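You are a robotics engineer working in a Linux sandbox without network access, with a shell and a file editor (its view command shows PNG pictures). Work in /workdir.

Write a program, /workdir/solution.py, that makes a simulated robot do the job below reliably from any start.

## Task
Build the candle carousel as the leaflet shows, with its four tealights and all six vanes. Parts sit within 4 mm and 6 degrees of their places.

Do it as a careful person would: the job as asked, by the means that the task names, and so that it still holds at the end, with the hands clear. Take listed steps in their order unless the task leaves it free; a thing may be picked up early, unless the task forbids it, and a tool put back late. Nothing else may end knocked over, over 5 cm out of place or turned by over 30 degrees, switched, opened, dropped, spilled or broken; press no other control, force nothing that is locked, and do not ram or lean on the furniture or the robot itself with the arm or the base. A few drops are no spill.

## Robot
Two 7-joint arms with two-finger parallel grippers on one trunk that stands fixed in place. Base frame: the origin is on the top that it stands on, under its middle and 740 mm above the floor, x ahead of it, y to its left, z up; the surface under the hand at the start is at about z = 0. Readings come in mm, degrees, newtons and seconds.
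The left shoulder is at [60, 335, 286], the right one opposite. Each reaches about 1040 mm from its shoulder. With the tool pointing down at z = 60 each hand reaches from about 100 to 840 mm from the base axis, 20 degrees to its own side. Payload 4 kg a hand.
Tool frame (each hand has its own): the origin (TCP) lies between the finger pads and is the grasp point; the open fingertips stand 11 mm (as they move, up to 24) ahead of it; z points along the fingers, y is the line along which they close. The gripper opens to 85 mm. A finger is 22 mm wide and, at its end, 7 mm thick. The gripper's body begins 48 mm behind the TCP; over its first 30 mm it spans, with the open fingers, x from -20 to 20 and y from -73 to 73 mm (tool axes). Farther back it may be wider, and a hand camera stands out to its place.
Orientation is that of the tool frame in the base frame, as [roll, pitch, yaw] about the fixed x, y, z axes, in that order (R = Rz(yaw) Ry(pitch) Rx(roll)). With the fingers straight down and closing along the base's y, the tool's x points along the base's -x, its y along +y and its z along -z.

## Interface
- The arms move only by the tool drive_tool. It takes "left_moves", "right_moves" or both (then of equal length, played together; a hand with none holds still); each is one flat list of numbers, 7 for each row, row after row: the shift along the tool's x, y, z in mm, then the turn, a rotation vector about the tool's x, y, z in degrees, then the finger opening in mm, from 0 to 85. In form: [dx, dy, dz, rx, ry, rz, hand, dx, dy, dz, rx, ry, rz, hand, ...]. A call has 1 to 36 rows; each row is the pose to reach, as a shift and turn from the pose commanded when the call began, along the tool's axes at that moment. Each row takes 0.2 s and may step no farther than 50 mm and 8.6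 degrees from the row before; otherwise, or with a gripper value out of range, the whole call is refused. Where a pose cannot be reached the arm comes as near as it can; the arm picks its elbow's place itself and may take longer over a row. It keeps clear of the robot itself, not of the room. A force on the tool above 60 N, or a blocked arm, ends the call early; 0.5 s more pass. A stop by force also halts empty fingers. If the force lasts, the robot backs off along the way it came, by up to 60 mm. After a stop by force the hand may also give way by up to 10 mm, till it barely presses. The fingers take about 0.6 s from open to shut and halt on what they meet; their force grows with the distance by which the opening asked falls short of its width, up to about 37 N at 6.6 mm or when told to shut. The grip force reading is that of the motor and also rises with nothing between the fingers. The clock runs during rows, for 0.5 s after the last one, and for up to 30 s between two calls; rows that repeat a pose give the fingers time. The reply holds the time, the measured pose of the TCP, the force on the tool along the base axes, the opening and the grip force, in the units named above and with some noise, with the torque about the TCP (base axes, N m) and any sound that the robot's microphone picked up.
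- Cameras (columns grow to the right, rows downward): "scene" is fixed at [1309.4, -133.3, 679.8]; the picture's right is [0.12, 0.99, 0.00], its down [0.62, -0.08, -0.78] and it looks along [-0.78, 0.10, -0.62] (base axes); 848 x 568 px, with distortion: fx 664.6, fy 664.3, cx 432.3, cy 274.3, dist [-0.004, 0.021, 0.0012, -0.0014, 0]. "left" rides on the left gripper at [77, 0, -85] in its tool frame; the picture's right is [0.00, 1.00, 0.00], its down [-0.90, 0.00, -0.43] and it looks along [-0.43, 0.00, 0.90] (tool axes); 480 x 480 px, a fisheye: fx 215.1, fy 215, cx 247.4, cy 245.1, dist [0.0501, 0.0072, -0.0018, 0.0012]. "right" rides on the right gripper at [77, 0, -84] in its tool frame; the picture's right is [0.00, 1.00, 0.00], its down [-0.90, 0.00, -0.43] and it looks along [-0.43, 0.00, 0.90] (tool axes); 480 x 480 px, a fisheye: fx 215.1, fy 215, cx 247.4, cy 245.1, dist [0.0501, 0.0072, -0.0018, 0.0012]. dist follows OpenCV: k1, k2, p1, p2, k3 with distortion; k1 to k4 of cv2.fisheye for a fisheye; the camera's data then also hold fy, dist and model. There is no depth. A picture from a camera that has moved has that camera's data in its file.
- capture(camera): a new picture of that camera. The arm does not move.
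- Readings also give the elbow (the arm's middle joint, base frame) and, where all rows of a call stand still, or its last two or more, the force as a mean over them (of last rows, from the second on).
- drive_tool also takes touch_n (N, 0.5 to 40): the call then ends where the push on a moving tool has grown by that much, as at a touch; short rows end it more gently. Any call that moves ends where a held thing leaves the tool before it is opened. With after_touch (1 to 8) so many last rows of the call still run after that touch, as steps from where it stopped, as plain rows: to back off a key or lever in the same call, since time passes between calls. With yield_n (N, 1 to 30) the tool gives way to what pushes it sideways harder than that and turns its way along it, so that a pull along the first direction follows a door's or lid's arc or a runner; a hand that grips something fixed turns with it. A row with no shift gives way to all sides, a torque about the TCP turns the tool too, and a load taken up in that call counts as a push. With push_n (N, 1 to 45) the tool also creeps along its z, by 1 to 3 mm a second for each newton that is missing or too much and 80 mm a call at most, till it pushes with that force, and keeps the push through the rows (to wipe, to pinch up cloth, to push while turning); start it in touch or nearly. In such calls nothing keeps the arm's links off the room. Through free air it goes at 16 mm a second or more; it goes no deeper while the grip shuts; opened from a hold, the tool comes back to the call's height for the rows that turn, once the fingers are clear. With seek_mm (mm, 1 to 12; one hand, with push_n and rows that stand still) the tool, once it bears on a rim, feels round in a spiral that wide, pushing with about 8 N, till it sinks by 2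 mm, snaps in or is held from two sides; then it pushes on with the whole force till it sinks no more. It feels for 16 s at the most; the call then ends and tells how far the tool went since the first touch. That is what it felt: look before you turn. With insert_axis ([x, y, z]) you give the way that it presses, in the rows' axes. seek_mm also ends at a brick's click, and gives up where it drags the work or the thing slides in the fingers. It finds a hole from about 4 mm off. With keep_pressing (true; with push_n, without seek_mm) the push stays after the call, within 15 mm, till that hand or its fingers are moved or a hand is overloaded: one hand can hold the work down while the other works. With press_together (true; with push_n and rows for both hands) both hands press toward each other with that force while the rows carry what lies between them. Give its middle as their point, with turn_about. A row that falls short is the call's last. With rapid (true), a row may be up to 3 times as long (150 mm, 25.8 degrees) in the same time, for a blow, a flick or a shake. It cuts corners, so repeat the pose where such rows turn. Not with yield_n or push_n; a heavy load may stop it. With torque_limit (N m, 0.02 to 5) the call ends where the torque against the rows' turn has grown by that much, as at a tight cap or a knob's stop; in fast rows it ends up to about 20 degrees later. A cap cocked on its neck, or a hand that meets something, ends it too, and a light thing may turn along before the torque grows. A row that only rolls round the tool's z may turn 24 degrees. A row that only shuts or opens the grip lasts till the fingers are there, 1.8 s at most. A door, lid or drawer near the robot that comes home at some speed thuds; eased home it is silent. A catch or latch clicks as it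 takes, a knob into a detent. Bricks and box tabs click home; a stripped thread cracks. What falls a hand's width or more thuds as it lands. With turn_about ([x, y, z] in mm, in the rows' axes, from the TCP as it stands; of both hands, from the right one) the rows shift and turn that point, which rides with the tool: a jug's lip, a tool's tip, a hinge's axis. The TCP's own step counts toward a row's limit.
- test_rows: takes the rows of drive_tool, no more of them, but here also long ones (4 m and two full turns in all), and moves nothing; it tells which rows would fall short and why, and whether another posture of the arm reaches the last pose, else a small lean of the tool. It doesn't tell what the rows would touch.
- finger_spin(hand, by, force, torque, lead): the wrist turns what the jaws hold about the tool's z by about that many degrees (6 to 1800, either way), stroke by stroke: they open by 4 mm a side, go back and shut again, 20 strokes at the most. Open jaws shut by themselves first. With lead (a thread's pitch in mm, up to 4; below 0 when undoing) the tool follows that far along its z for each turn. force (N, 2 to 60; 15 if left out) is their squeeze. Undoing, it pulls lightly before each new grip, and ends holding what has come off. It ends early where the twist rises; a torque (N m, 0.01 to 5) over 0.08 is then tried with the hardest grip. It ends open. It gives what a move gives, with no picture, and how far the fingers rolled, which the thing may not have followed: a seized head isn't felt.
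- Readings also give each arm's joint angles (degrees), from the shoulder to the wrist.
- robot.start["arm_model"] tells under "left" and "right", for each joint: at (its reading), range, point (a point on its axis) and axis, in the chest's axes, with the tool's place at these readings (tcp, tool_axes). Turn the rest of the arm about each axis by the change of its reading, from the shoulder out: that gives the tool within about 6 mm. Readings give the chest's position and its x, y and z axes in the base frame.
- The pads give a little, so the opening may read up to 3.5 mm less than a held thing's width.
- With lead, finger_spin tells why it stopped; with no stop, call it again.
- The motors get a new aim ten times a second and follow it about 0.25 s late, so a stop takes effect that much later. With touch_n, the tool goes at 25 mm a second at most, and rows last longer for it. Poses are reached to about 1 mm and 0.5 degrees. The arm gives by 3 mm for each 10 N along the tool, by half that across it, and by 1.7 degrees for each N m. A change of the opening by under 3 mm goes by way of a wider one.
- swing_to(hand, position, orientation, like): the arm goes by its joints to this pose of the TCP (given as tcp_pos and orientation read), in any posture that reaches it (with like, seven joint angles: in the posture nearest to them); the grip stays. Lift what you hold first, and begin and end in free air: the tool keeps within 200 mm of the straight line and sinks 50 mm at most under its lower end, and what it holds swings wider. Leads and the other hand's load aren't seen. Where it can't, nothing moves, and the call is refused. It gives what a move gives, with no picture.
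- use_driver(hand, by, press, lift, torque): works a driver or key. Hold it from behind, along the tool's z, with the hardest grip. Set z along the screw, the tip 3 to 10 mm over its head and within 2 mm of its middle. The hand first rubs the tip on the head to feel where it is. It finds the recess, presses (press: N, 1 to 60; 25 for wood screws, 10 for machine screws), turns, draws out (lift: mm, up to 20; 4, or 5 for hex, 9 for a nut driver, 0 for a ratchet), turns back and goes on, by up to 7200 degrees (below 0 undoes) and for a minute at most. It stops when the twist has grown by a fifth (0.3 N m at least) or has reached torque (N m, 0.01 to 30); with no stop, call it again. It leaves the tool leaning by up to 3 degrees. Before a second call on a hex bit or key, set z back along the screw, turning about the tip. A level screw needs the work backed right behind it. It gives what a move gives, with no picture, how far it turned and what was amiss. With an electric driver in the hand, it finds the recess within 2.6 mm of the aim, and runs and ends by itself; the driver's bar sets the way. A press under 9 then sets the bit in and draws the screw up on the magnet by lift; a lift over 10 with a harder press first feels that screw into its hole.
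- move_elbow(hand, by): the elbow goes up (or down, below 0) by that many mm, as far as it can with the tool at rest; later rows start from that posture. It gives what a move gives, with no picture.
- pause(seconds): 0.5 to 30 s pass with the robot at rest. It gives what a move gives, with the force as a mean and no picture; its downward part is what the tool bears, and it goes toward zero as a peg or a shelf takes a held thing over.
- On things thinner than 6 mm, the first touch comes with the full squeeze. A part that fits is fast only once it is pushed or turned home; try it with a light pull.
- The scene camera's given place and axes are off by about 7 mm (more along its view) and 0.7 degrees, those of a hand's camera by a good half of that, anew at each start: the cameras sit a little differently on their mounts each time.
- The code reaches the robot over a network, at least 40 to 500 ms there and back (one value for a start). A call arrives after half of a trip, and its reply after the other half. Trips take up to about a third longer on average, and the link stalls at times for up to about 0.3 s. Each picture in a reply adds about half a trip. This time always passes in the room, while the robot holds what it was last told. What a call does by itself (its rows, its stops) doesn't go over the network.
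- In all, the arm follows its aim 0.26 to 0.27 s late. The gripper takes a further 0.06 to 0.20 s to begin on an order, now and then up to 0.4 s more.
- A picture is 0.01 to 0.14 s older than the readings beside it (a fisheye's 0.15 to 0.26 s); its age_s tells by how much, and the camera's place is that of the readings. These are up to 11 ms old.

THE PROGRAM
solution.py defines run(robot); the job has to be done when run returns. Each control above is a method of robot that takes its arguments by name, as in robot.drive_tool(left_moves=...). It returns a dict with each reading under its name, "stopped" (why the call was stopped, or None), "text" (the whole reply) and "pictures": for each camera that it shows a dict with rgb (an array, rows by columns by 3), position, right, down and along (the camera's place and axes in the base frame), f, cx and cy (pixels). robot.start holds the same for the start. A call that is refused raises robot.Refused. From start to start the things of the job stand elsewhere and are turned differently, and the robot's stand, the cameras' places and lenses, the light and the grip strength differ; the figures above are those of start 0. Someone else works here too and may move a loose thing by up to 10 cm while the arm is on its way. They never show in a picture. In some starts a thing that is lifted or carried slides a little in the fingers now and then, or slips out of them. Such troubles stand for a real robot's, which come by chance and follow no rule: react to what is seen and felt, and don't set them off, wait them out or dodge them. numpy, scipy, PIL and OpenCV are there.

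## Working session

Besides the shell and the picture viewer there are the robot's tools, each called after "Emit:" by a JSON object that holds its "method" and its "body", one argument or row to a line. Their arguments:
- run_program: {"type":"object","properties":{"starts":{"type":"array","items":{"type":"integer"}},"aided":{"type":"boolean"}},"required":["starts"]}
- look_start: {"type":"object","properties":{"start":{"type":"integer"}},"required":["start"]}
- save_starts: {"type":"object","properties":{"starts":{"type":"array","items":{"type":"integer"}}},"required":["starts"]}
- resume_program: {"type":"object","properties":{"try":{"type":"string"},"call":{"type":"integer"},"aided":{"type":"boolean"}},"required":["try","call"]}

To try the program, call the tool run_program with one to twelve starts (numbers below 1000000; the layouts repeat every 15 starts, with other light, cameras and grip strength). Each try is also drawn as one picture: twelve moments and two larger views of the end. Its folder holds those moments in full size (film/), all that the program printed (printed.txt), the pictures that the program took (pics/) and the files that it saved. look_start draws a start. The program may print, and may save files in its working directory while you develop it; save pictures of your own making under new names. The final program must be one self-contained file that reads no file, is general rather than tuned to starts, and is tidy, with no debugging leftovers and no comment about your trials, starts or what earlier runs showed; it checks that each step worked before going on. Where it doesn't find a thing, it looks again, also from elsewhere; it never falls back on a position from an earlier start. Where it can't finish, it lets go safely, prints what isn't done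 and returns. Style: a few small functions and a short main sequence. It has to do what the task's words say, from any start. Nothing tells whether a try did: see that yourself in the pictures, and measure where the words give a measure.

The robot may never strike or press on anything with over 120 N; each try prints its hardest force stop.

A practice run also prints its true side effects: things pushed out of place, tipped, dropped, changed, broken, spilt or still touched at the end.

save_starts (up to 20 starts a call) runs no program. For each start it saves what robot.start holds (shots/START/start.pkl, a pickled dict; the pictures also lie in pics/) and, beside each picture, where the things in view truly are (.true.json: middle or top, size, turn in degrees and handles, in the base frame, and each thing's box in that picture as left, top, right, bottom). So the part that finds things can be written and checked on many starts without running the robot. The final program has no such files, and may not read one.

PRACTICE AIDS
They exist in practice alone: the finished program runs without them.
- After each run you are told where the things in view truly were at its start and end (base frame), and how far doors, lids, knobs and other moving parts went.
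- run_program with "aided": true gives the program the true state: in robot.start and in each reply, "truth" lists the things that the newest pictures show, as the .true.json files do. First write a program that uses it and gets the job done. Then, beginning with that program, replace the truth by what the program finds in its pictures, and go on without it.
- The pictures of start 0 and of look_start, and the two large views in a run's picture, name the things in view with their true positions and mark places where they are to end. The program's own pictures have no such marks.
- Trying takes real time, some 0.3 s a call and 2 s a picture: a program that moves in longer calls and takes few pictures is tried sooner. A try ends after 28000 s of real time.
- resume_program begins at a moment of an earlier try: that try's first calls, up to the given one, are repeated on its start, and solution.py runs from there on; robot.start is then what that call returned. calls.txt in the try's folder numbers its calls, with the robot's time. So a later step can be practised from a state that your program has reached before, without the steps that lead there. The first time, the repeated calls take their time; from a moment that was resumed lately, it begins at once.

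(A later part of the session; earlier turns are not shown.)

Emit:
{"method": "run_program", "body": {
  "starts": [1,2,3,4,5,6,9,14],
  "aided": true
}}

```text
start 1: the program ran to its end; ended at 1 s after 10 calls; force stops 0; side effects: none; picture: runs/013_start1/film.png
truly, at the start (base frame, mm): carousel base middle [517.0, 12.0, 21.0], turned 133.0 degrees; carousel vane middle [800.0, -122.0, 22.0], turned -37.0 degrees; carousel vane middle [772.0, -159.0, 22.0], turned -37.0 degrees; carousel vane middle [745.0, -195.0, 22.0], turned -37.0 degrees; carousel vane middle [717.0, -232.0, 22.0], turned -37.0 degrees; carousel vane middle [689.0, -269.0, 22.0], turned -37.0 degrees; carousel vane middle [661.0, -305.0, 22.0], turned -37.0 degrees; carousel tealight middle [705.0, -63.0, 17.0], turned 143.0 degrees; carousel tealight middle [663.0, -118.0, 17.0], turned 143.0 degrees; carousel tealight middle [621.0, -174.0, 17.0], turned 143.0 degrees; carousel tealight middle [578.0, -230.0, 17.0], turned 143.0 degrees; carousel post middle [147.0, 236.0, 81.0], turned 128.0 degrees; carousel post middle [206.0, 282.0, 81.0], turned 128.0 degrees; carousel spindle middle [206.0, 168.0, 96.0], turned 128.0 degrees; carousel bridge middle [370.0, 193.0, 27.0], turned -142.0 degrees; carousel hub middle [320.0, 281.0, 32.0], turned 128.0 degrees
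truly, at the end (base frame, mm): carousel base middle [517.0, 12.0, 21.0], turned 133.0 degrees; carousel vane middle [800.0, -122.0, 22.0], turned -37.0 degrees; carousel vane middle [772.0, -159.0, 22.0], turned -37.0 degrees; carousel vane middle [745.0, -195.0, 22.0], turned -37.0 degrees; carousel vane middle [717.0, -232.0, 22.0], turned -37.0 degrees; carousel vane middle [689.0, -269.0, 22.0], turned -37.0 degrees; carousel vane middle [661.0, -305.0, 22.0], turned -37.0 degrees; carousel tealight middle [705.0, -63.0, 17.0], turned 143.0 degrees; carousel tealight middle [663.0, -118.0, 17.0], turned 143.0 degrees; carousel tealight middle [621.0, -174.0, 17.0], turned 143.0 degrees; carousel tealight middle [578.0, -230.0, 17.0], turned 143.0 degrees; carousel post middle [147.0, 236.0, 81.0], turned 128.0 degrees; carousel post middle [206.0, 282.0, 81.0], turned 128.0 degrees; carousel spindle middle [206.0, 168.0, 96.0], turned 128.0 degrees; carousel bridge middle [370.0, 193.0, 27.0], turned -142.0 degrees; carousel hub middle [320.0, 281.0, 32.0], turned 128.0 degrees
  TEST : row 7, 8, 9, 10, 11, 12, 13, 14, 15, 16, 17, 18, 19 (row 7: joint 6, 7 at its end (1 is at the shoulder); short by 4.0 mm and 2.0 degrees; another posture of the arm reaches the last pose)
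## way refused
  TEST ort: row 8, 9, 10, 11, 12, 13, 14, 15, 16, 17, 18, 19 (row 8: joint 6, 7 at its end (1 is at the shoulder); short by 4.0 mm and 6.0 degrees; another posture of the arm reaches the last pose)
## way refused
  TEST ort: row 8, 9, 10, 11, 12, 13, 14, 15, 16, 17, 18, 19 (row 8: joint 6, 7 at its end (1 is at the shoulder); short by 1.0 mm and 6.0 degrees; another posture of the arm reaches the last pose)
## way refused
  TEST l short: row 10, 11, 12, 13, 14, 15, 16, 17, 18, 19 (row 10: joint 6, 7 at its end (1 is at the shoulder); short by 6.0 mm and 16.0 degrees; another posture of the arm reaches the last pose)
## way refused
  TEST short: row 9, 10, 11, 12, 13, 14, 15, 16, 17, 18, 19 (row 9: joint 6, 7 at its end (1 is at the shoulder); short by 8.0 mm and 12.0 degrees; another posture of the arm reaches the last pose)
## way refused
  TEST  short: row 9, 10, 11, 12, 13, 14, 15, 16, 17, 18, 19 (row 9: joint 6, 7 at its end (1 is at the shoulder); short by 4.0 mm and 9.0 degrees; another posture of the arm reaches the last pose)
## way refused
  TEST ort: row 8, 9, 10, 11, 12, 13, 14, 15, 16, 17, 18, 19 (row 8: joint 6, 7 at its end (1 is at the shoulder); short by 4.0 mm and 4.0 degrees; another posture of the arm reaches the last pose)
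## way refused
  TEST  short: row 9, 10, 11, 12, 13, 14, 15, 16, 17, 18, 19 (row 9: joint 6, 7 at its end (1 is at the shoulder); short by 2.0 mm and 6.0 degrees; another posture of the arm reaches the last pose)
## way refused
  TEST l short: row 10, 11, 12, 13, 14, 15, 16, 17, 18, 19 (row 10: joint 6, 7 at its end (1 is at the shoulder); short by 2.0 mm and 16.0 degrees; another posture of the arm reaches the last pose)
## way refused
  TEST l short: row 10, 11, 12, 13, 14, 15, 16, 17, 18, 19 (row 10: joint 6, 7 at its end (1 is at the shoulder); short by 3.0 mm and 17.0 degrees; another posture of the arm reaches the last pose)
## way refused
Not finished: the right hand finds no way




























































real time 11

start 2: the program ran to its end; ended at 3 s after 11 calls; force stops 0; side effects: none; picture: runs/013_start2/film.png
truly, at the start (base frame, mm): carousel base middle [494.0, -39.0, 21.0], turned 133.0 degrees; carousel vane middle [822.0, -198.0, 22.0], turned -42.0 degrees; carousel vane middle [791.0, -232.0, 22.0], turned -42.0 degrees; carousel vane middle [760.0, -266.0, 22.0], turned -42.0 degrees; carousel vane middle [729.0, -300.0, 22.0], turned -42.0 degrees; carousel vane middle [699.0, -334.0, 22.0], turned -42.0 degrees; carousel vane middle [668.0, -368.0, 22.0], turned -42.0 degrees; carousel tealight middle [733.0, -130.0, 17.0], turned 138.0 degrees; carousel tealight middle [686.0, -182.0, 17.0], turned 138.0 degrees; carousel tealight middle [639.0, -234.0, 17.0], turned 138.0 degrees; carousel tealight middle [592.0, -286.0, 17.0], turned 138.0 degrees; carousel post middle [172.0, 154.0, 81.0], turned 151.0 degrees; carousel post middle [209.0, 219.0, 81.0], turned 151.0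 degrees; carousel spindle middle [253.0, 114.0, 96.0], turned 151.0 degrees; carousel bridge middle [394.0, 201.0, 27.0], turned -119.0 degrees; carousel hub middle [315.0, 263.0, 32.0], turned 151.0 degrees
truly, at the end (base frame, mm): carousel base middle [494.0, -39.0, 21.0], turned 133.0 degrees; carousel vane middle [822.0, -198.0, 22.0], turned -42.0 degrees; carousel vane middle [791.0, -232.0, 22.0], turned -42.0 degrees; carousel vane middle [760.0, -266.0, 22.0], turned -42.0 degrees; carousel vane middle [729.0, -300.0, 22.0], turned -42.0 degrees; carousel vane middle [699.0, -334.0, 22.0], turned -42.0 degrees; carousel vane middle [668.0, -368.0, 22.0], turned -42.0 degrees; carousel tealight middle [733.0, -130.0, 17.0], turned 138.0 degrees; carousel tealight middle [686.0, -182.0, 17.0], turned 138.0 degrees; carousel tealight middle [639.0, -234.0, 17.0], turned 138.0 degrees; carousel tealight middle [592.0, -286.0, 17.0], turned 138.0 degrees; carousel post middle [172.0, 154.0, 81.0], turned 151.0 degrees; carousel post middle [209.0, 219.0, 81.0], turned 151.0 degrees; carousel spindle middle [253.0, 114.0, 96.0], turned 151.0 degrees; carousel bridge middle [394.0, 201.0, 27.0], turned -119.0 degrees; carousel hub middle [315.0, 263.0, 32.0], turned 151.0 degrees
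  ELBOW {'hand': 'right', 'by': 400} [121.0, -393.2, 697.2]
  TEST ort: row 8, 9, 10, 11, 12, 13, 14, 15, 16, 17, 18, 19 (row 8: joint 6, 7 at its end (1 is at the shoulder); short by 4.0 mm and 4.0 degrees; another posture of the arm reaches the last pose)
## way refused
  TEST l short: row 10, 11, 12, 13, 14, 15, 16, 17, 18, 19 (row 10: joint 6, 7 at its end (1 is at the shoulder); short by 9.0 mm and 17.0 degrees; another posture of the arm reaches the last pose)
## way refused
  TEST ort: row 8, 9, 10, 11, 12, 13, 14, 15, 16, 17, 18, 19 (row 8: joint 6, 7 at its end (1 is at the shoulder); short by 1.0 mm and 8.0 degrees; another posture of the arm reaches the last pose)
## way refused
  TEST  short: row 9, 10, 11, 12, 13, 14, 15, 16, 17, 18, 19 (row 9: joint 6, 7 at its end (1 is at the shoulder); short by 3.0 mm and 4.0 degrees; another posture of the arm reaches the last pose)
## way refused
  TEST  short: row 9, 10, 11, 12, 13, 14, 15, 16, 17, 18, 19 (row 9: joint 6, 7 at its end (1 is at the shoulder); short by 8.0 mm and 9.0 degrees; another posture of the arm reaches the last pose)
## way refused
  TEST  short: row 9, 10, 11, 12, 13, 14, 15, 16, 17, 18, 19 (row 9: joint 6, 7 at its end (1 is at the shoulder); short by 3.0 mm and 5.0 degrees; another posture of the arm reaches the last pose)
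## way refused
  TEST  short: row 9, 10, 11, 12, 13, 14, 15, 16, 17, 18, 19 (row 9: joint 6, 7 at its end (1 is at the shoulder); short by 8.0 mm and 9.0 degrees; another posture of the arm reaches the last pose)
## way refused
  TEST ort: row 8, 9, 10, 11, 12, 13, 14, 15, 16, 17, 18, 19 (row 8: joint 6, 7 at its end (1 is at the shoulder); short by 4.0 mm and 3.0 degrees; another posture of the arm reaches the last pose)
## way refused
  TEST l short: row 10, 11, 12, 13, 14, 15, 16, 17, 18, 19 (row 10: joint 6, 7 at its end (1 is at the shoulder); short by 4.0 mm and 13.0 degrees; another posture of the arm reaches the last pose)
## way refused
  TEST ort: row 8, 9, 10, 11, 12, 13, 14, 15, 16, 17, 18, 19 (row 8: joint 6, 7 at its end (1 is at the shoulder); short by 9.0 mm and 6.0 degrees; another posture of the arm reaches the last pose)
## way refused
Not finished: the right hand finds no way




























































real time 14

start 3: the program ran to its end; ended at 4 s after 11 calls; force stops 0; side effects: none; picture: runs/013_start3/film.png
truly, at the start (base frame, mm): carousel base middle [473.0, 6.0, 21.0], turned 162.0 degrees; carousel vane middle [835.0, -205.0, 22.0], turned -40.0 degrees; carousel vane middle [806.0, -240.0, 22.0], turned -40.0 degrees; carousel vane middle [776.0, -275.0, 22.0], turned -40.0 degrees; carousel vane middle [746.0, -311.0, 22.0], turned -40.0 degrees; carousel vane middle [717.0, -346.0, 22.0], turned -40.0 degrees; carousel vane middle [687.0, -381.0, 22.0], turned -40.0 degrees; carousel tealight middle [743.0, -141.0, 17.0], turned 140.0 degrees; carousel tealight middle [698.0, -195.0, 17.0], turned 140.0 degrees; carousel tealight middle [653.0, -248.0, 17.0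], turned 140.0 degrees; carousel tealight middle [608.0, -302.0, 17.0], turned 140.0 degrees; carousel post middle [137.0, 240.0, 81.0], turned 124.0 degrees; carousel post middle [199.0, 282.0, 81.0], turned 124.0 degrees; carousel spindle middle [191.0, 168.0, 96.0], turned 124.0 degrees; carousel bridge middle [356.0, 183.0, 27.0], turned -146.0 degrees; carousel hub middle [313.0, 274.0, 32.0], turned 124.0 degrees
truly, at the end (base frame, mm): carousel base middle [473.0, 6.0, 21.0], turned 162.0 degrees; carousel vane middle [835.0, -205.0, 22.0], turned -40.0 degrees; carousel vane middle [806.0, -240.0, 22.0], turned -40.0 degrees; carousel vane middle [776.0, -275.0, 22.0], turned -40.0 degrees; carousel vane middle [746.0, -311.0, 22.0], turned -40.0 degrees; carousel vane middle [717.0, -346.0, 22.0], turned -40.0 degrees; carousel vane middle [687.0, -381.0, 22.0], turned -40.0 degrees; carousel tealight middle [743.0, -141.0, 17.0], turned 140.0 degrees; carousel tealight middle [698.0, -195.0, 17.0], turned 140.0 degrees; carousel tealight middle [653.0, -248.0, 17.0], turned 140.0 degrees; carousel tealight middle [608.0, -302.0, 17.0], turned 140.0 degrees; carousel post middle [137.0, 240.0, 81.0], turned 124.0 degrees; carousel post middle [199.0, 282.0, 81.0], turned 124.0 degrees; carousel spindle middle [191.0, 168.0, 96.0], turned 124.0 degrees; carousel bridge middle [356.0, 183.0, 27.0], turned -146.0 degrees; carousel hub middle [313.0, 274.0, 32.0], turned 124.0 degrees
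  ELBOW {'hand': 'right', 'by': 400} [192.4, -380.7, 682.6]
  TEST ort: row 8, 9, 10, 11, 12, 13, 14, 15, 16, 17, 18, 19 (row 8: joint 6, 7 at its end (1 is at the shoulder); short by 2.0 mm and 7.0 degrees; another posture of the arm reaches the last pose)
## way refused
  TEST t: row 8, 9, 10, 11, 12, 13, 14, 15, 16, 17, 18, 19 (row 8: joint 6, 7 at its end (1 is at the shoulder); short by 12.0 mm and 11.0 degrees; another posture of the arm reaches the last pose)
## way refused
  TEST : row 7, 8, 9, 10, 11, 12, 13, 14, 15, 16, 17, 18, 19 (row 7: joint 6, 7 at its end (1 is at the shoulder); short by 9.0 mm and 4.0 degrees; another posture of the arm reaches the last pose)
## way refused
  TEST short: row 9, 10, 11, 12, 13, 14, 15, 16, 17, 18, 19 (row 9: joint 6, 7 at its end (1 is at the shoulder); short by 8.0 mm and 15.0 degrees; another posture of the arm reaches the last pose)
## way refused
  TEST rt: row 8, 9, 10, 11, 12, 13, 14, 15, 16, 17, 18, 19 (row 8: joint 6, 7 at its end (1 is at the shoulder); short by 9.0 mm and 12.0 degrees; another posture of the arm reaches the last pose)
## way refused
  TEST short: row 9, 10, 11, 12, 13, 14, 15, 16, 17, 18, 19 (row 9: joint 6, 7 at its end (1 is at the shoulder); short by 3.0 mm and 10.0 degrees; another posture of the arm reaches the last pose)
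## way refused
  TEST short: row 9, 10, 11, 12, 13, 14, 15, 16, 17, 18, 19 (row 9: joint 6, 7 at its end (1 is at the shoulder); short by 7.0 mm and 17.0 degrees; another posture of the arm reaches the last pose)
## way refused
  TEST short: row 9, 10, 11, 12, 13, 14, 15, 16, 17, 18, 19 (row 9: joint 6, 7 at its end (1 is at the shoulder); short by 6.0 mm and 16.0 degrees; another posture of the arm reaches the last pose)
## way refused
  TEST ort: row 8, 9, 10, 11, 12, 13, 14, 15, 16, 17, 18, 19 (row 8: joint 6, 7 at its end (1 is at the shoulder); short by 3.0 mm and 4.0 degrees; another posture of the arm reaches the last pose)
## way refused
  TEST  short: row 8, 9, 10, 11, 12, 13, 14, 15, 16, 17, 18 (row 8: joint 6, 7 at its end (1 is at the shoulder); short by 8.0 mm and 10.0 degrees; another posture of the arm reaches the last pose)
## way refused
Not finished: the right hand finds no way




























































real time 14

start 4: the program ran to its end; ended at 1 s after 10 calls; force stops 0; side effects: none; picture: runs/013_start4/film.png
truly, at the start (base frame, mm): carousel base middle [503.0, -26.0, 21.0], turned 152.0 degrees; carousel vane middle [819.0, -199.0, 22.0], turned -51.0 degrees; carousel vane middle [783.0, -228.0, 22.0], turned -51.0 degrees; carousel vane middle [747.0, -257.0, 22.0], turned -51.0 degrees; carousel vane middle [712.0, -286.0, 22.0], turned -51.0 degrees; carousel vane middle [676.0, -315.0, 22.0], turned -51.0 degrees; carousel vane middle [640.0, -345.0, 22.0], turned -51.0 degrees; carousel tealight middle [740.0, -119.0, 17.0], turned 129.0 degrees; carousel tealight middle [686.0, -163.0, 17.0], turned 129.0 degrees; carousel tealight middle [632.0, -207.0, 17.0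], turned 129.0 degrees; carousel tealight middle [578.0, -252.0, 17.0], turned 129.0 degrees; carousel post middle [181.0, 167.0, 81.0], turned 142.0 degrees; carousel post middle [227.0, 226.0, 81.0], turned 142.0 degrees; carousel spindle middle [255.0, 116.0, 96.0], turned 142.0 degrees; carousel bridge middle [407.0, 181.0, 27.0], turned -128.0 degrees; carousel hub middle [337.0, 254.0, 32.0], turned 142.0 degrees
truly, at the end (base frame, mm): carousel base middle [503.0, -26.0, 21.0], turned 152.0 degrees; carousel vane middle [819.0, -199.0, 22.0], turned -51.0 degrees; carousel vane middle [783.0, -228.0, 22.0], turned -51.0 degrees; carousel vane middle [747.0, -257.0, 22.0], turned -51.0 degrees; carousel vane middle [712.0, -286.0, 22.0], turned -51.0 degrees; carousel vane middle [676.0, -315.0, 22.0], turned -51.0 degrees; carousel vane middle [640.0, -345.0, 22.0], turned -51.0 degrees; carousel tealight middle [740.0, -119.0, 17.0], turned 129.0 degrees; carousel tealight middle [686.0, -163.0, 17.0], turned 129.0 degrees; carousel tealight middle [632.0, -207.0, 17.0], turned 129.0 degrees; carousel tealight middle [578.0, -252.0, 17.0], turned 129.0 degrees; carousel post middle [181.0, 167.0, 81.0], turned 142.0 degrees; carousel post middle [227.0, 226.0, 81.0], turned 142.0 degrees; carousel spindle middle [255.0, 116.0, 96.0], turned 142.0 degrees; carousel bridge middle [407.0, 181.0, 27.0], turned -128.0 degrees; carousel hub middle [337.0, 254.0, 32.0], turned 142.0 degrees
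  TEST : row 7, 8, 9, 10, 11, 12, 13, 14, 15, 16, 17, 18, 19 (row 7: joint 6, 7 at its end (1 is at the shoulder); short by 4.0 mm and 2.0 degrees; another posture of the arm reaches the last pose)
## way refused
  TEST ort: row 8, 9, 10, 11, 12, 13, 14, 15, 16, 17, 18, 19 (row 8: joint 6, 7 at its end (1 is at the shoulder); short by 4.0 mm and 6.0 degrees; another posture of the arm reaches the last pose)
## way refused
  TEST ort: row 8, 9, 10, 11, 12, 13, 14, 15, 16, 17, 18, 19 (row 8: joint 6, 7 at its end (1 is at the shoulder); short by 1.0 mm and 6.0 degrees; another posture of the arm reaches the last pose)
## way refused
  TEST ort: row 8, 9, 10, 11, 12, 13, 14, 15, 16, 17, 18, 19 (row 8: joint 6, 7 at its end (1 is at the shoulder); short by 4.0 mm and 4.0 degrees; another posture of the arm reaches the last pose)
## way refused
  TEST  short: row 9, 10, 11, 12, 13, 14, 15, 16, 17, 18, 19 (row 9: joint 6, 7 at its end (1 is at the shoulder); short by 4.0 mm and 9.0 degrees; another posture of the arm reaches the last pose)
## way refused
  TEST hort: row 9, 10, 11, 12, 13, 14, 15, 16, 17, 18, 19 (row 9: joint 6, 7 at its end (1 is at the shoulder); short by 16.0 mm and 14.0 degrees; another posture of the arm reaches the last pose)
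## way refused
  TEST l short: row 10, 11, 12, 13, 14, 15, 16, 17, 18, 19 (row 10: joint 6, 7 at its end (1 is at the shoulder); short by 7.0 mm and 15.0 degrees; another posture of the arm reaches the last pose)
## way refused
  TEST short: row 8, 9, 10, 11, 12, 13, 14, 15, 16, 17, 18 (row 8: joint 6, 7 at its end (1 is at the shoulder); short by 14.0 mm and 12.0 degrees; another posture of the arm reaches the last pose)
## way refused
  TEST short: row 9, 10, 11, 12, 13, 14, 15, 16, 17, 18, 19 (row 9: joint 6, 7 at its end (1 is at the shoulder); short by 7.0 mm and 12.0 degrees; another posture of the arm reaches the last pose)
## way refused
  TEST  short: row 9, 10, 11, 12, 13, 14, 15, 16, 17, 18, 19 (row 9: joint 6, 7 at its end (1 is at the shoulder); short by 9.0 mm and 9.0 degrees; another posture of the arm reaches the last pose)
## way refused
Not finished: the right hand finds no way




























































real time 12

start 5: the program ran to its end; ended at 6 s after 11 calls; force stops 0; side effects: none; picture: runs/013_start5/film.png
truly, at the start (base frame, mm): carousel base middle [468.0, -15.0, 21.0], turned 123.0 degrees; carousel vane middle [823.0, -172.0, 22.0], turned -38.0 degrees; carousel vane middle [795.0, -208.0, 22.0], turned -38.0 degrees; carousel vane middle [767.0, -245.0, 22.0], turned -38.0 degrees; carousel vane middle [739.0, -281.0, 22.0], turned -38.0 degrees; carousel vane middle [711.0, -318.0, 22.0], turned -38.0 degrees; carousel vane middle [682.0, -354.0, 22.0], turned -38.0 degrees; carousel tealight middle [729.0, -112.0, 17.0], turned 142.0 degrees; carousel tealight middle [686.0, -167.0, 17.0], turned 142.0 degrees; carousel tealight middle [643.0, -223.0, 17.0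], turned 142.0 degrees; carousel tealight middle [600.0, -278.0, 17.0], turned 142.0 degrees; carousel post middle [100.0, 226.0, 81.0], turned 133.0 degrees; carousel post middle [155.0, 277.0, 81.0], turned 133.0 degrees; carousel spindle middle [166.0, 164.0, 96.0], turned 133.0 degrees; carousel bridge middle [326.0, 205.0, 27.0], turned -137.0 degrees; carousel hub middle [269.0, 288.0, 32.0], turned 133.0 degrees
truly, at the end (base frame, mm): carousel base middle [468.0, -15.0, 21.0], turned 123.0 degrees; carousel vane middle [823.0, -172.0, 22.0], turned -38.0 degrees; carousel vane middle [795.0, -208.0, 22.0], turned -38.0 degrees; carousel vane middle [767.0, -245.0, 22.0], turned -38.0 degrees; carousel vane middle [739.0, -281.0, 22.0], turned -38.0 degrees; carousel vane middle [711.0, -318.0, 22.0], turned -38.0 degrees; carousel vane middle [682.0, -354.0, 22.0], turned -38.0 degrees; carousel tealight middle [729.0, -112.0, 17.0], turned 142.0 degrees; carousel tealight middle [686.0, -167.0, 17.0], turned 142.0 degrees; carousel tealight middle [643.0, -223.0, 17.0], turned 142.0 degrees; carousel tealight middle [600.0, -278.0, 17.0], turned 142.0 degrees; carousel post middle [100.0, 226.0, 81.0], turned 133.0 degrees; carousel post middle [155.0, 277.0, 81.0], turned 133.0 degrees; carousel spindle middle [166.0, 164.0, 96.0], turned 133.0 degrees; carousel bridge middle [326.0, 205.0, 27.0], turned -137.0 degrees; carousel hub middle [269.0, 288.0, 32.0], turned 133.0 degrees
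  ELBOW {'hand': 'right', 'by': 400} [185.7, -346.8, 685.3]
  TEST : row 7, 8, 9, 10, 11, 12, 13, 14, 15, 16, 17, 18, 19 (row 7: joint 6, 7 at its end (1 is at the shoulder); short by 8.0 mm and 4.0 degrees; another posture of the arm reaches the last pose)
## way refused
  TEST ort: row 8, 9, 10, 11, 12, 13, 14, 15, 16, 17, 18, 19 (row 8: joint 6, 7 at its end (1 is at the shoulder); short by 1.0 mm and 8.0 degrees; another posture of the arm reaches the last pose)
## way refused
  TEST t: row 8, 9, 10, 11, 12, 13, 14, 15, 16, 17, 18, 19 (row 8: joint 6, 7 at its end (1 is at the shoulder); short by 12.0 mm and 10.0 degrees; another posture of the arm reaches the last pose)
## way refused
  TEST short: row 9, 10, 11, 12, 13, 14, 15, 16, 17, 18, 19 (row 9: joint 6, 7 at its end (1 is at the shoulder); short by 8.0 mm and 15.0 degrees; another posture of the arm reaches the last pose)
## way refused
  TEST rt: row 8, 9, 10, 11, 12, 13, 14, 15, 16, 17, 18, 19 (row 8: joint 6, 7 at its end (1 is at the shoulder); short by 9.0 mm and 12.0 degrees; another posture of the arm reaches the last pose)
## way refused
  TEST  short: row 9, 10, 11, 12, 13, 14, 15, 16, 17, 18, 19 (row 9: joint 6, 7 at its end (1 is at the shoulder); short by 3.0 mm and 9.0 degrees; another posture of the arm reaches the last pose)
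## way refused
  TEST short: row 9, 10, 11, 12, 13, 14, 15, 16, 17, 18, 19 (row 9: joint 6, 7 at its end (1 is at the shoulder); short by 8.0 mm and 16.0 degrees; another posture of the arm reaches the last pose)
## way refused
  TEST rt: row 9, 10, 11, 12, 13, 14, 15, 16, 17, 18, 19, 20 (row 9: joint 6, 7 at its end (1 is at the shoulder); short by 3.0 mm and 5.0 degrees; another posture of the arm reaches the last pose)
## way refused
  TEST short: row 9, 10, 11, 12, 13, 14, 15, 16, 17, 18, 19 (row 9: joint 6, 7 at its end (1 is at the shoulder); short by 5.0 mm and 16.0 degrees; another posture of the arm reaches the last pose)
## way refused
  TEST ort: row 8, 9, 10, 11, 12, 13, 14, 15, 16, 17, 18, 19 (row 8: joint 6, 7 at its end (1 is at the shoulder); short by 3.0 mm and 4.0 degrees; another posture of the arm reaches the last pose)
## way refused
Not finished: the right hand finds no way




























































real time 17

start 6: the program ran to its end; ended at 5 s after 11 calls; force stops 0; side effects: none; picture: runs/013_start6/film.png
truly, at the start (base frame, mm): carousel base middle [534.0, 25.0, 21.0], turned 137.0 degrees; carousel vane middle [836.0, -213.0, 22.0], turned -48.0 degrees; carousel vane middle [802.0, -244.0, 22.0], turned -48.0 degrees; carousel vane middle [768.0, -275.0, 22.0], turned -48.0 degrees; carousel vane middle [734.0, -306.0, 22.0], turned -48.0 degrees; carousel vane middle [700.0, -337.0, 22.0], turned -48.0 degrees; carousel vane middle [666.0, -368.0, 22.0], turned -48.0 degrees; carousel tealight middle [754.0, -137.0, 17.0], turned 132.0 degrees; carousel tealight middle [702.0, -184.0, 17.0], turned 132.0 degrees; carousel tealight middle [650.0, -231.0, 17.0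], turned 132.0 degrees; carousel tealight middle [598.0, -278.0, 17.0], turned 132.0 degrees; carousel post middle [139.0, 209.0, 81.0], turned 140.0 degrees; carousel post middle [188.0, 267.0, 81.0], turned 140.0 degrees; carousel spindle middle [211.0, 155.0, 96.0], turned 140.0 degrees; carousel bridge middle [366.0, 214.0, 27.0], turned -130.0 degrees; carousel hub middle [299.0, 290.0, 32.0], turned 140.0 degrees
truly, at the end (base frame, mm): carousel base middle [534.0, 25.0, 21.0], turned 137.0 degrees; carousel vane middle [836.0, -213.0, 22.0], turned -48.0 degrees; carousel vane middle [802.0, -244.0, 22.0], turned -48.0 degrees; carousel vane middle [768.0, -275.0, 22.0], turned -48.0 degrees; carousel vane middle [734.0, -306.0, 22.0], turned -48.0 degrees; carousel vane middle [700.0, -337.0, 22.0], turned -48.0 degrees; carousel vane middle [666.0, -368.0, 22.0], turned -48.0 degrees; carousel tealight middle [754.0, -137.0, 17.0], turned 132.0 degrees; carousel tealight middle [702.0, -184.0, 17.0], turned 132.0 degrees; carousel tealight middle [650.0, -231.0, 17.0], turned 132.0 degrees; carousel tealight middle [598.0, -278.0, 17.0], turned 132.0 degrees; carousel post middle [139.0, 209.0, 81.0], turned 140.0 degrees; carousel post middle [188.0, 267.0, 81.0], turned 140.0 degrees; carousel spindle middle [211.0, 155.0, 96.0], turned 140.0 degrees; carousel bridge middle [366.0, 214.0, 27.0], turned -130.0 degrees; carousel hub middle [299.0, 290.0, 32.0], turned 140.0 degrees
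  ELBOW {'hand': 'right', 'by': 400} [190.6, -348.5, 686.0]
  TEST t: row 8, 9, 10, 11, 12, 13, 14, 15, 16, 17, 18, 19 (row 8: joint 6, 7 at its end (1 is at the shoulder); short by 12.0 mm and 11.0 degrees; another posture of the arm reaches the last pose)
## way refused
  TEST ort: row 8, 9, 10, 11, 12, 13, 14, 15, 16, 17, 18, 19 (row 8: joint 6, 7 at its end (1 is at the shoulder); short by 1.0 mm and 8.0 degrees; another posture of the arm reaches the last pose)
## way refused
  TEST : row 7, 8, 9, 10, 11, 12, 13, 14, 15, 16, 17, 18, 19 (row 7: joint 6, 7 at its end (1 is at the shoulder); short by 9.0 mm and 4.0 degrees; another posture of the arm reaches the last pose)
## way refused
  TEST short: row 9, 10, 11, 12, 13, 14, 15, 16, 17, 18, 19 (row 9: joint 6, 7 at its end (1 is at the shoulder); short by 8.0 mm and 15.0 degrees; another posture of the arm reaches the last pose)
## way refused
  TEST rt: row 8, 9, 10, 11, 12, 13, 14, 15, 16, 17, 18, 19 (row 8: joint 6, 7 at its end (1 is at the shoulder); short by 9.0 mm and 12.0 degrees; another posture of the arm reaches the last pose)
## way refused
  TEST short: row 9, 10, 11, 12, 13, 14, 15, 16, 17, 18, 19 (row 9: joint 6, 7 at its end (1 is at the shoulder); short by 6.0 mm and 16.0 degrees; another posture of the arm reaches the last pose)
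## way refused
  TEST short: row 9, 10, 11, 12, 13, 14, 15, 16, 17, 18, 19 (row 9: joint 6, 7 at its end (1 is at the shoulder); short by 4.0 mm and 16.0 degrees; another posture of the arm reaches the last pose)
## way refused
  TEST ort: row 8, 9, 10, 11, 12, 13, 14, 15, 16, 17, 18, 19 (row 8: joint 6, 7 at its end (1 is at the shoulder); short by 3.0 mm and 4.0 degrees; another posture of the arm reaches the last pose)
## way refused
  TEST  short: row 8, 9, 10, 11, 12, 13, 14, 15, 16, 17, 18 (row 8: joint 6, 7 at its end (1 is at the shoulder); short by 7.0 mm and 10.0 degrees; another posture of the arm reaches the last pose)
## way refused
  TEST t: row 9, 10, 11, 12, 13, 14, 15, 16, 17, 18, 19, 20 (row 9: joint 6, 7 at its end (1 is at the shoulder); short by 5.0 mm and 15.0 degrees; another posture of the arm reaches the last pose)
## way refused
Not finished: the right hand finds no way




























































real time 16

start 9: the program ran to its end; ended at 5 s after 11 calls; force stops 0; side effects: none; picture: runs/013_start9/film.png
truly, at the start (base frame, mm): carousel base middle [477.0, 32.0, 21.0], turned 163.0 degrees; carousel vane middle [811.0, -153.0, 22.0], turned -41.0 degrees; carousel vane middle [781.0, -188.0, 22.0], turned -41.0 degrees; carousel vane middle [750.0, -222.0, 22.0], turned -41.0 degrees; carousel vane middle [720.0, -257.0, 22.0], turned -41.0 degrees; carousel vane middle [690.0, -292.0, 22.0], turned -41.0 degrees; carousel vane middle [660.0, -327.0, 22.0], turned -41.0 degrees; carousel tealight middle [720.0, -87.0, 17.0], turned 139.0 degrees; carousel tealight middle [674.0, -140.0, 17.0], turned 139.0 degrees; carousel tealight middle [628.0, -193.0, 17.0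], turned 139.0 degrees; carousel tealight middle [582.0, -246.0, 17.0], turned 139.0 degrees; carousel post middle [70.0, 199.0, 81.0], turned 135.0 degrees; carousel post middle [123.0, 252.0, 81.0], turned 135.0 degrees; carousel spindle middle [137.0, 139.0, 96.0], turned 135.0 degrees; carousel bridge middle [296.0, 186.0, 27.0], turned -135.0 degrees; carousel hub middle [236.0, 267.0, 32.0], turned 135.0 degrees
truly, at the end (base frame, mm): carousel base middle [477.0, 32.0, 21.0], turned 163.0 degrees; carousel vane middle [811.0, -153.0, 22.0], turned -41.0 degrees; carousel vane middle [781.0, -188.0, 22.0], turned -41.0 degrees; carousel vane middle [750.0, -222.0, 22.0], turned -41.0 degrees; carousel vane middle [720.0, -257.0, 22.0], turned -41.0 degrees; carousel vane middle [690.0, -292.0, 22.0], turned -41.0 degrees; carousel vane middle [660.0, -327.0, 22.0], turned -41.0 degrees; carousel tealight middle [720.0, -87.0, 17.0], turned 139.0 degrees; carousel tealight middle [674.0, -140.0, 17.0], turned 139.0 degrees; carousel tealight middle [628.0, -193.0, 17.0], turned 139.0 degrees; carousel tealight middle [582.0, -246.0, 17.0], turned 139.0 degrees; carousel post middle [70.0, 199.0, 81.0], turned 135.0 degrees; carousel post middle [123.0, 252.0, 81.0], turned 135.0 degrees; carousel spindle middle [137.0, 139.0, 96.0], turned 135.0 degrees; carousel bridge middle [296.0, 186.0, 27.0], turned -135.0 degrees; carousel hub middle [236.0, 267.0, 32.0], turned 135.0 degrees
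  ELBOW {'hand': 'right', 'by': 400} [210.0, -362.8, 674.7]
  TEST ow 8, 9, 10, 11, 12, 13, 14, 15, 16, 17, 18, 19, 20 (row 8: joint 6, 7 at its end (1 is at the shoulder); short by 21.0 mm and 12.0 degrees; another posture of the arm reaches the last pose)
## way refused
  TEST rt: row 9, 10, 11, 12, 13, 14, 15, 16, 17, 18, 19, 20 (row 9: joint 6, 7 at its end (1 is at the shoulder); short by 1.0 mm and 7.0 degrees; another posture of the arm reaches the last pose)
## way refused
  TEST : row 9, 10, 11, 12, 13, 14, 15, 16, 17, 18, 19, 20 (row 9: joint 6, 7 at its end (1 is at the shoulder); short by 12.0 mm and 10.0 degrees; another posture of the arm reaches the last pose)
## way refused
  TEST hort: row 10, 11, 12, 13, 14, 15, 16, 17, 18, 19, 20 (row 10: joint 6, 7 at its end (1 is at the shoulder); short by 3.0 mm and 5.0 degrees; another posture of the arm reaches the last pose)
## way refused
  TEST  short: row 9, 10, 11, 12, 13, 14, 15, 16, 17, 18, 19 (row 9: joint 6, 7 at its end (1 is at the shoulder); short by 4.0 mm and 7.0 degrees; another posture of the arm reaches the last pose)
## way refused
  TEST  row 8, 9, 10, 11, 12, 13, 14, 15, 16, 17, 18, 19, 20 (row 8: joint 6, 7 at its end (1 is at the shoulder); short by 4.0 mm and 4.0 degrees; another posture of the arm reaches the last pose)
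## way refused
  TEST  short: row 9, 10, 11, 12, 13, 14, 15, 16, 17, 18, 19 (row 9: joint 6, 7 at its end (1 is at the shoulder); short by 4.0 mm and 8.0 degrees; another posture of the arm reaches the last pose)
## way refused
  TEST rt: row 9, 10, 11, 12, 13, 14, 15, 16, 17, 18, 19, 20 (row 9: joint 6, 7 at its end (1 is at the shoulder); short by 2.0 mm and 6.0 degrees; another posture of the arm reaches the last pose)
## way refused
  TEST  short: row 9, 10, 11, 12, 13, 14, 15, 16, 17, 18, 19 (row 9: joint 6, 7 at its end (1 is at the shoulder); short by 3.0 mm and 8.0 degrees; another posture of the arm reaches the last pose)
## way refused
  TEST ort: row 10, 11, 12, 13, 14, 15, 16, 17, 18, 19, 20 (row 10: joint 6, 7 at its end (1 is at the shoulder); short by 5.0 mm and 18.0 degrees; another posture of the arm reaches the last pose)
## way refused
Not finished: the right hand finds no way




























































real time 16

start 14: the program ran to its end; ended at 5 s after 10 calls; force stops 0; side effects: none; picture: runs/013_start14/film.png
truly, at the start (base frame, mm): carousel base middle [485.0, 74.0, 21.0], turned 129.0 degrees; carousel vane middle [848.0, -223.0, 22.0], turned -52.0 degrees; carousel vane middle [812.0, -252.0, 22.0], turned -52.0 degrees; carousel vane middle [776.0, -280.0, 22.0], turned -52.0 degrees; carousel vane middle [740.0, -308.0, 22.0], turned -52.0 degrees; carousel vane middle [704.0, -337.0, 22.0], turned -52.0 degrees; carousel vane middle [667.0, -365.0, 22.0], turned -52.0 degrees; carousel tealight middle [772.0, -142.0, 17.0], turned 128.0 degrees; carousel tealight middle [717.0, -185.0, 17.0], turned 128.0 degrees; carousel tealight middle [662.0, -228.0, 17.0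], turned 128.0 degrees; carousel tealight middle [606.0, -271.0, 17.0], turned 128.0 degrees; carousel post middle [117.0, 229.0, 81.0], turned 137.0 degrees; carousel post middle [168.0, 284.0, 81.0], turned 137.0 degrees; carousel spindle middle [187.0, 172.0, 96.0], turned 137.0 degrees; carousel bridge middle [344.0, 224.0, 27.0], turned -133.0 degrees; carousel hub middle [281.0, 303.0, 32.0], turned 137.0 degrees
truly, at the end (base frame, mm): carousel base middle [485.0, 74.0, 21.0], turned 129.0 degrees; carousel vane middle [848.0, -223.0, 22.0], turned -52.0 degrees; carousel vane middle [812.0, -252.0, 22.0], turned -52.0 degrees; carousel vane middle [776.0, -280.0, 22.0], turned -52.0 degrees; carousel vane middle [740.0, -308.0, 22.0], turned -52.0 degrees; carousel vane middle [704.0, -337.0, 22.0], turned -52.0 degrees; carousel vane middle [667.0, -365.0, 22.0], turned -52.0 degrees; carousel tealight middle [772.0, -142.0, 17.0], turned 128.0 degrees; carousel tealight middle [717.0, -185.0, 17.0], turned 128.0 degrees; carousel tealight middle [662.0, -228.0, 17.0], turned 128.0 degrees; carousel tealight middle [606.0, -271.0, 17.0], turned 128.0 degrees; carousel post middle [117.0, 229.0, 81.0], turned 137.0 degrees; carousel post middle [168.0, 284.0, 81.0], turned 137.0 degrees; carousel spindle middle [187.0, 172.0, 96.0], turned 137.0 degrees; carousel bridge middle [344.0, 224.0, 27.0], turned -133.0 degrees; carousel hub middle [281.0, 303.0, 32.0], turned 137.0 degrees
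  TEST right hand would fall short: row 13, 14, 15 (row 13: joint 6, 7 at its end (1 is at the shoulder); short by 33.0 mm and 6.0 degrees; another posture of the arm reaches the last pose)
## way refused
  TEST right hand would fall short: row 15, 16, 17 (row 15: joint 6, 7 at its end (1 is at the shoulder); short by 27.0 mm and 5.0 degrees; another posture of the arm reaches the last pose)
## way refused
  TEST right hand would fall short: row 13, 14, 15, 16, 17 (row 13: joint 6, 7 at its end (1 is at the shoulder); short by 10.0 mm and 1.0 degrees; another posture of the arm reaches the last pose)
## way refused
  TEST right hand would fall short: row 15, 16, 17, 18 (row 15: joint 6, 7 at its end (1 is at the shoulder); short by 17.0 mm and 2.0 degrees; another posture of the arm reaches the last pose)
## way refused
  TEST ht hand would fall short: row 13, 14, 15, 16, 17, 18 (row 13: joint 6, 7 at its end (1 is at the shoulder); short by 5.0 mm and 1.0 degrees; another posture of the arm reaches the last pose)
## way refused
  TEST right hand would fall short: row 15, 16, 17 (row 15: joint 6, 7 at its end (1 is at the shoulder); short by 28.0 mm and 7.0 degrees; another posture of the arm reaches the last pose)
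## way refused
  TEST right hand would fall short: row 14, 15, 16, 17, 18 (row 14: joint 6, 7 at its end (1 is at the shoulder); short by 30.0 mm and 4.0 degrees; another posture of the arm reaches the last pose)
## way refused
  TEST t hand would fall short: row 15, 16, 17, 18, 19, 20 (row 15: joint 6, 7 at its end (1 is at the shoulder); short by 20.0 mm and 4.0 degrees; another posture of the arm reaches the last pose)
## way refused
  TEST right hand would fall short: row 15, 16, 17 (row 15: joint 6, 7 at its end (1 is at the shoulder); short by 32.0 mm and 7.0 degrees; another posture of the arm reaches the last pose)
## way refused
  TEST right hand would fall short: row 17, 18, 19, 20 (row 17: joint 6, 7 at its end (1 is at the shoulder); short by 35.0 mm and 1.0 degrees; another posture of the arm reaches the last pose)
## way refused
Not finished: the right hand finds no way




























































real time 9
```

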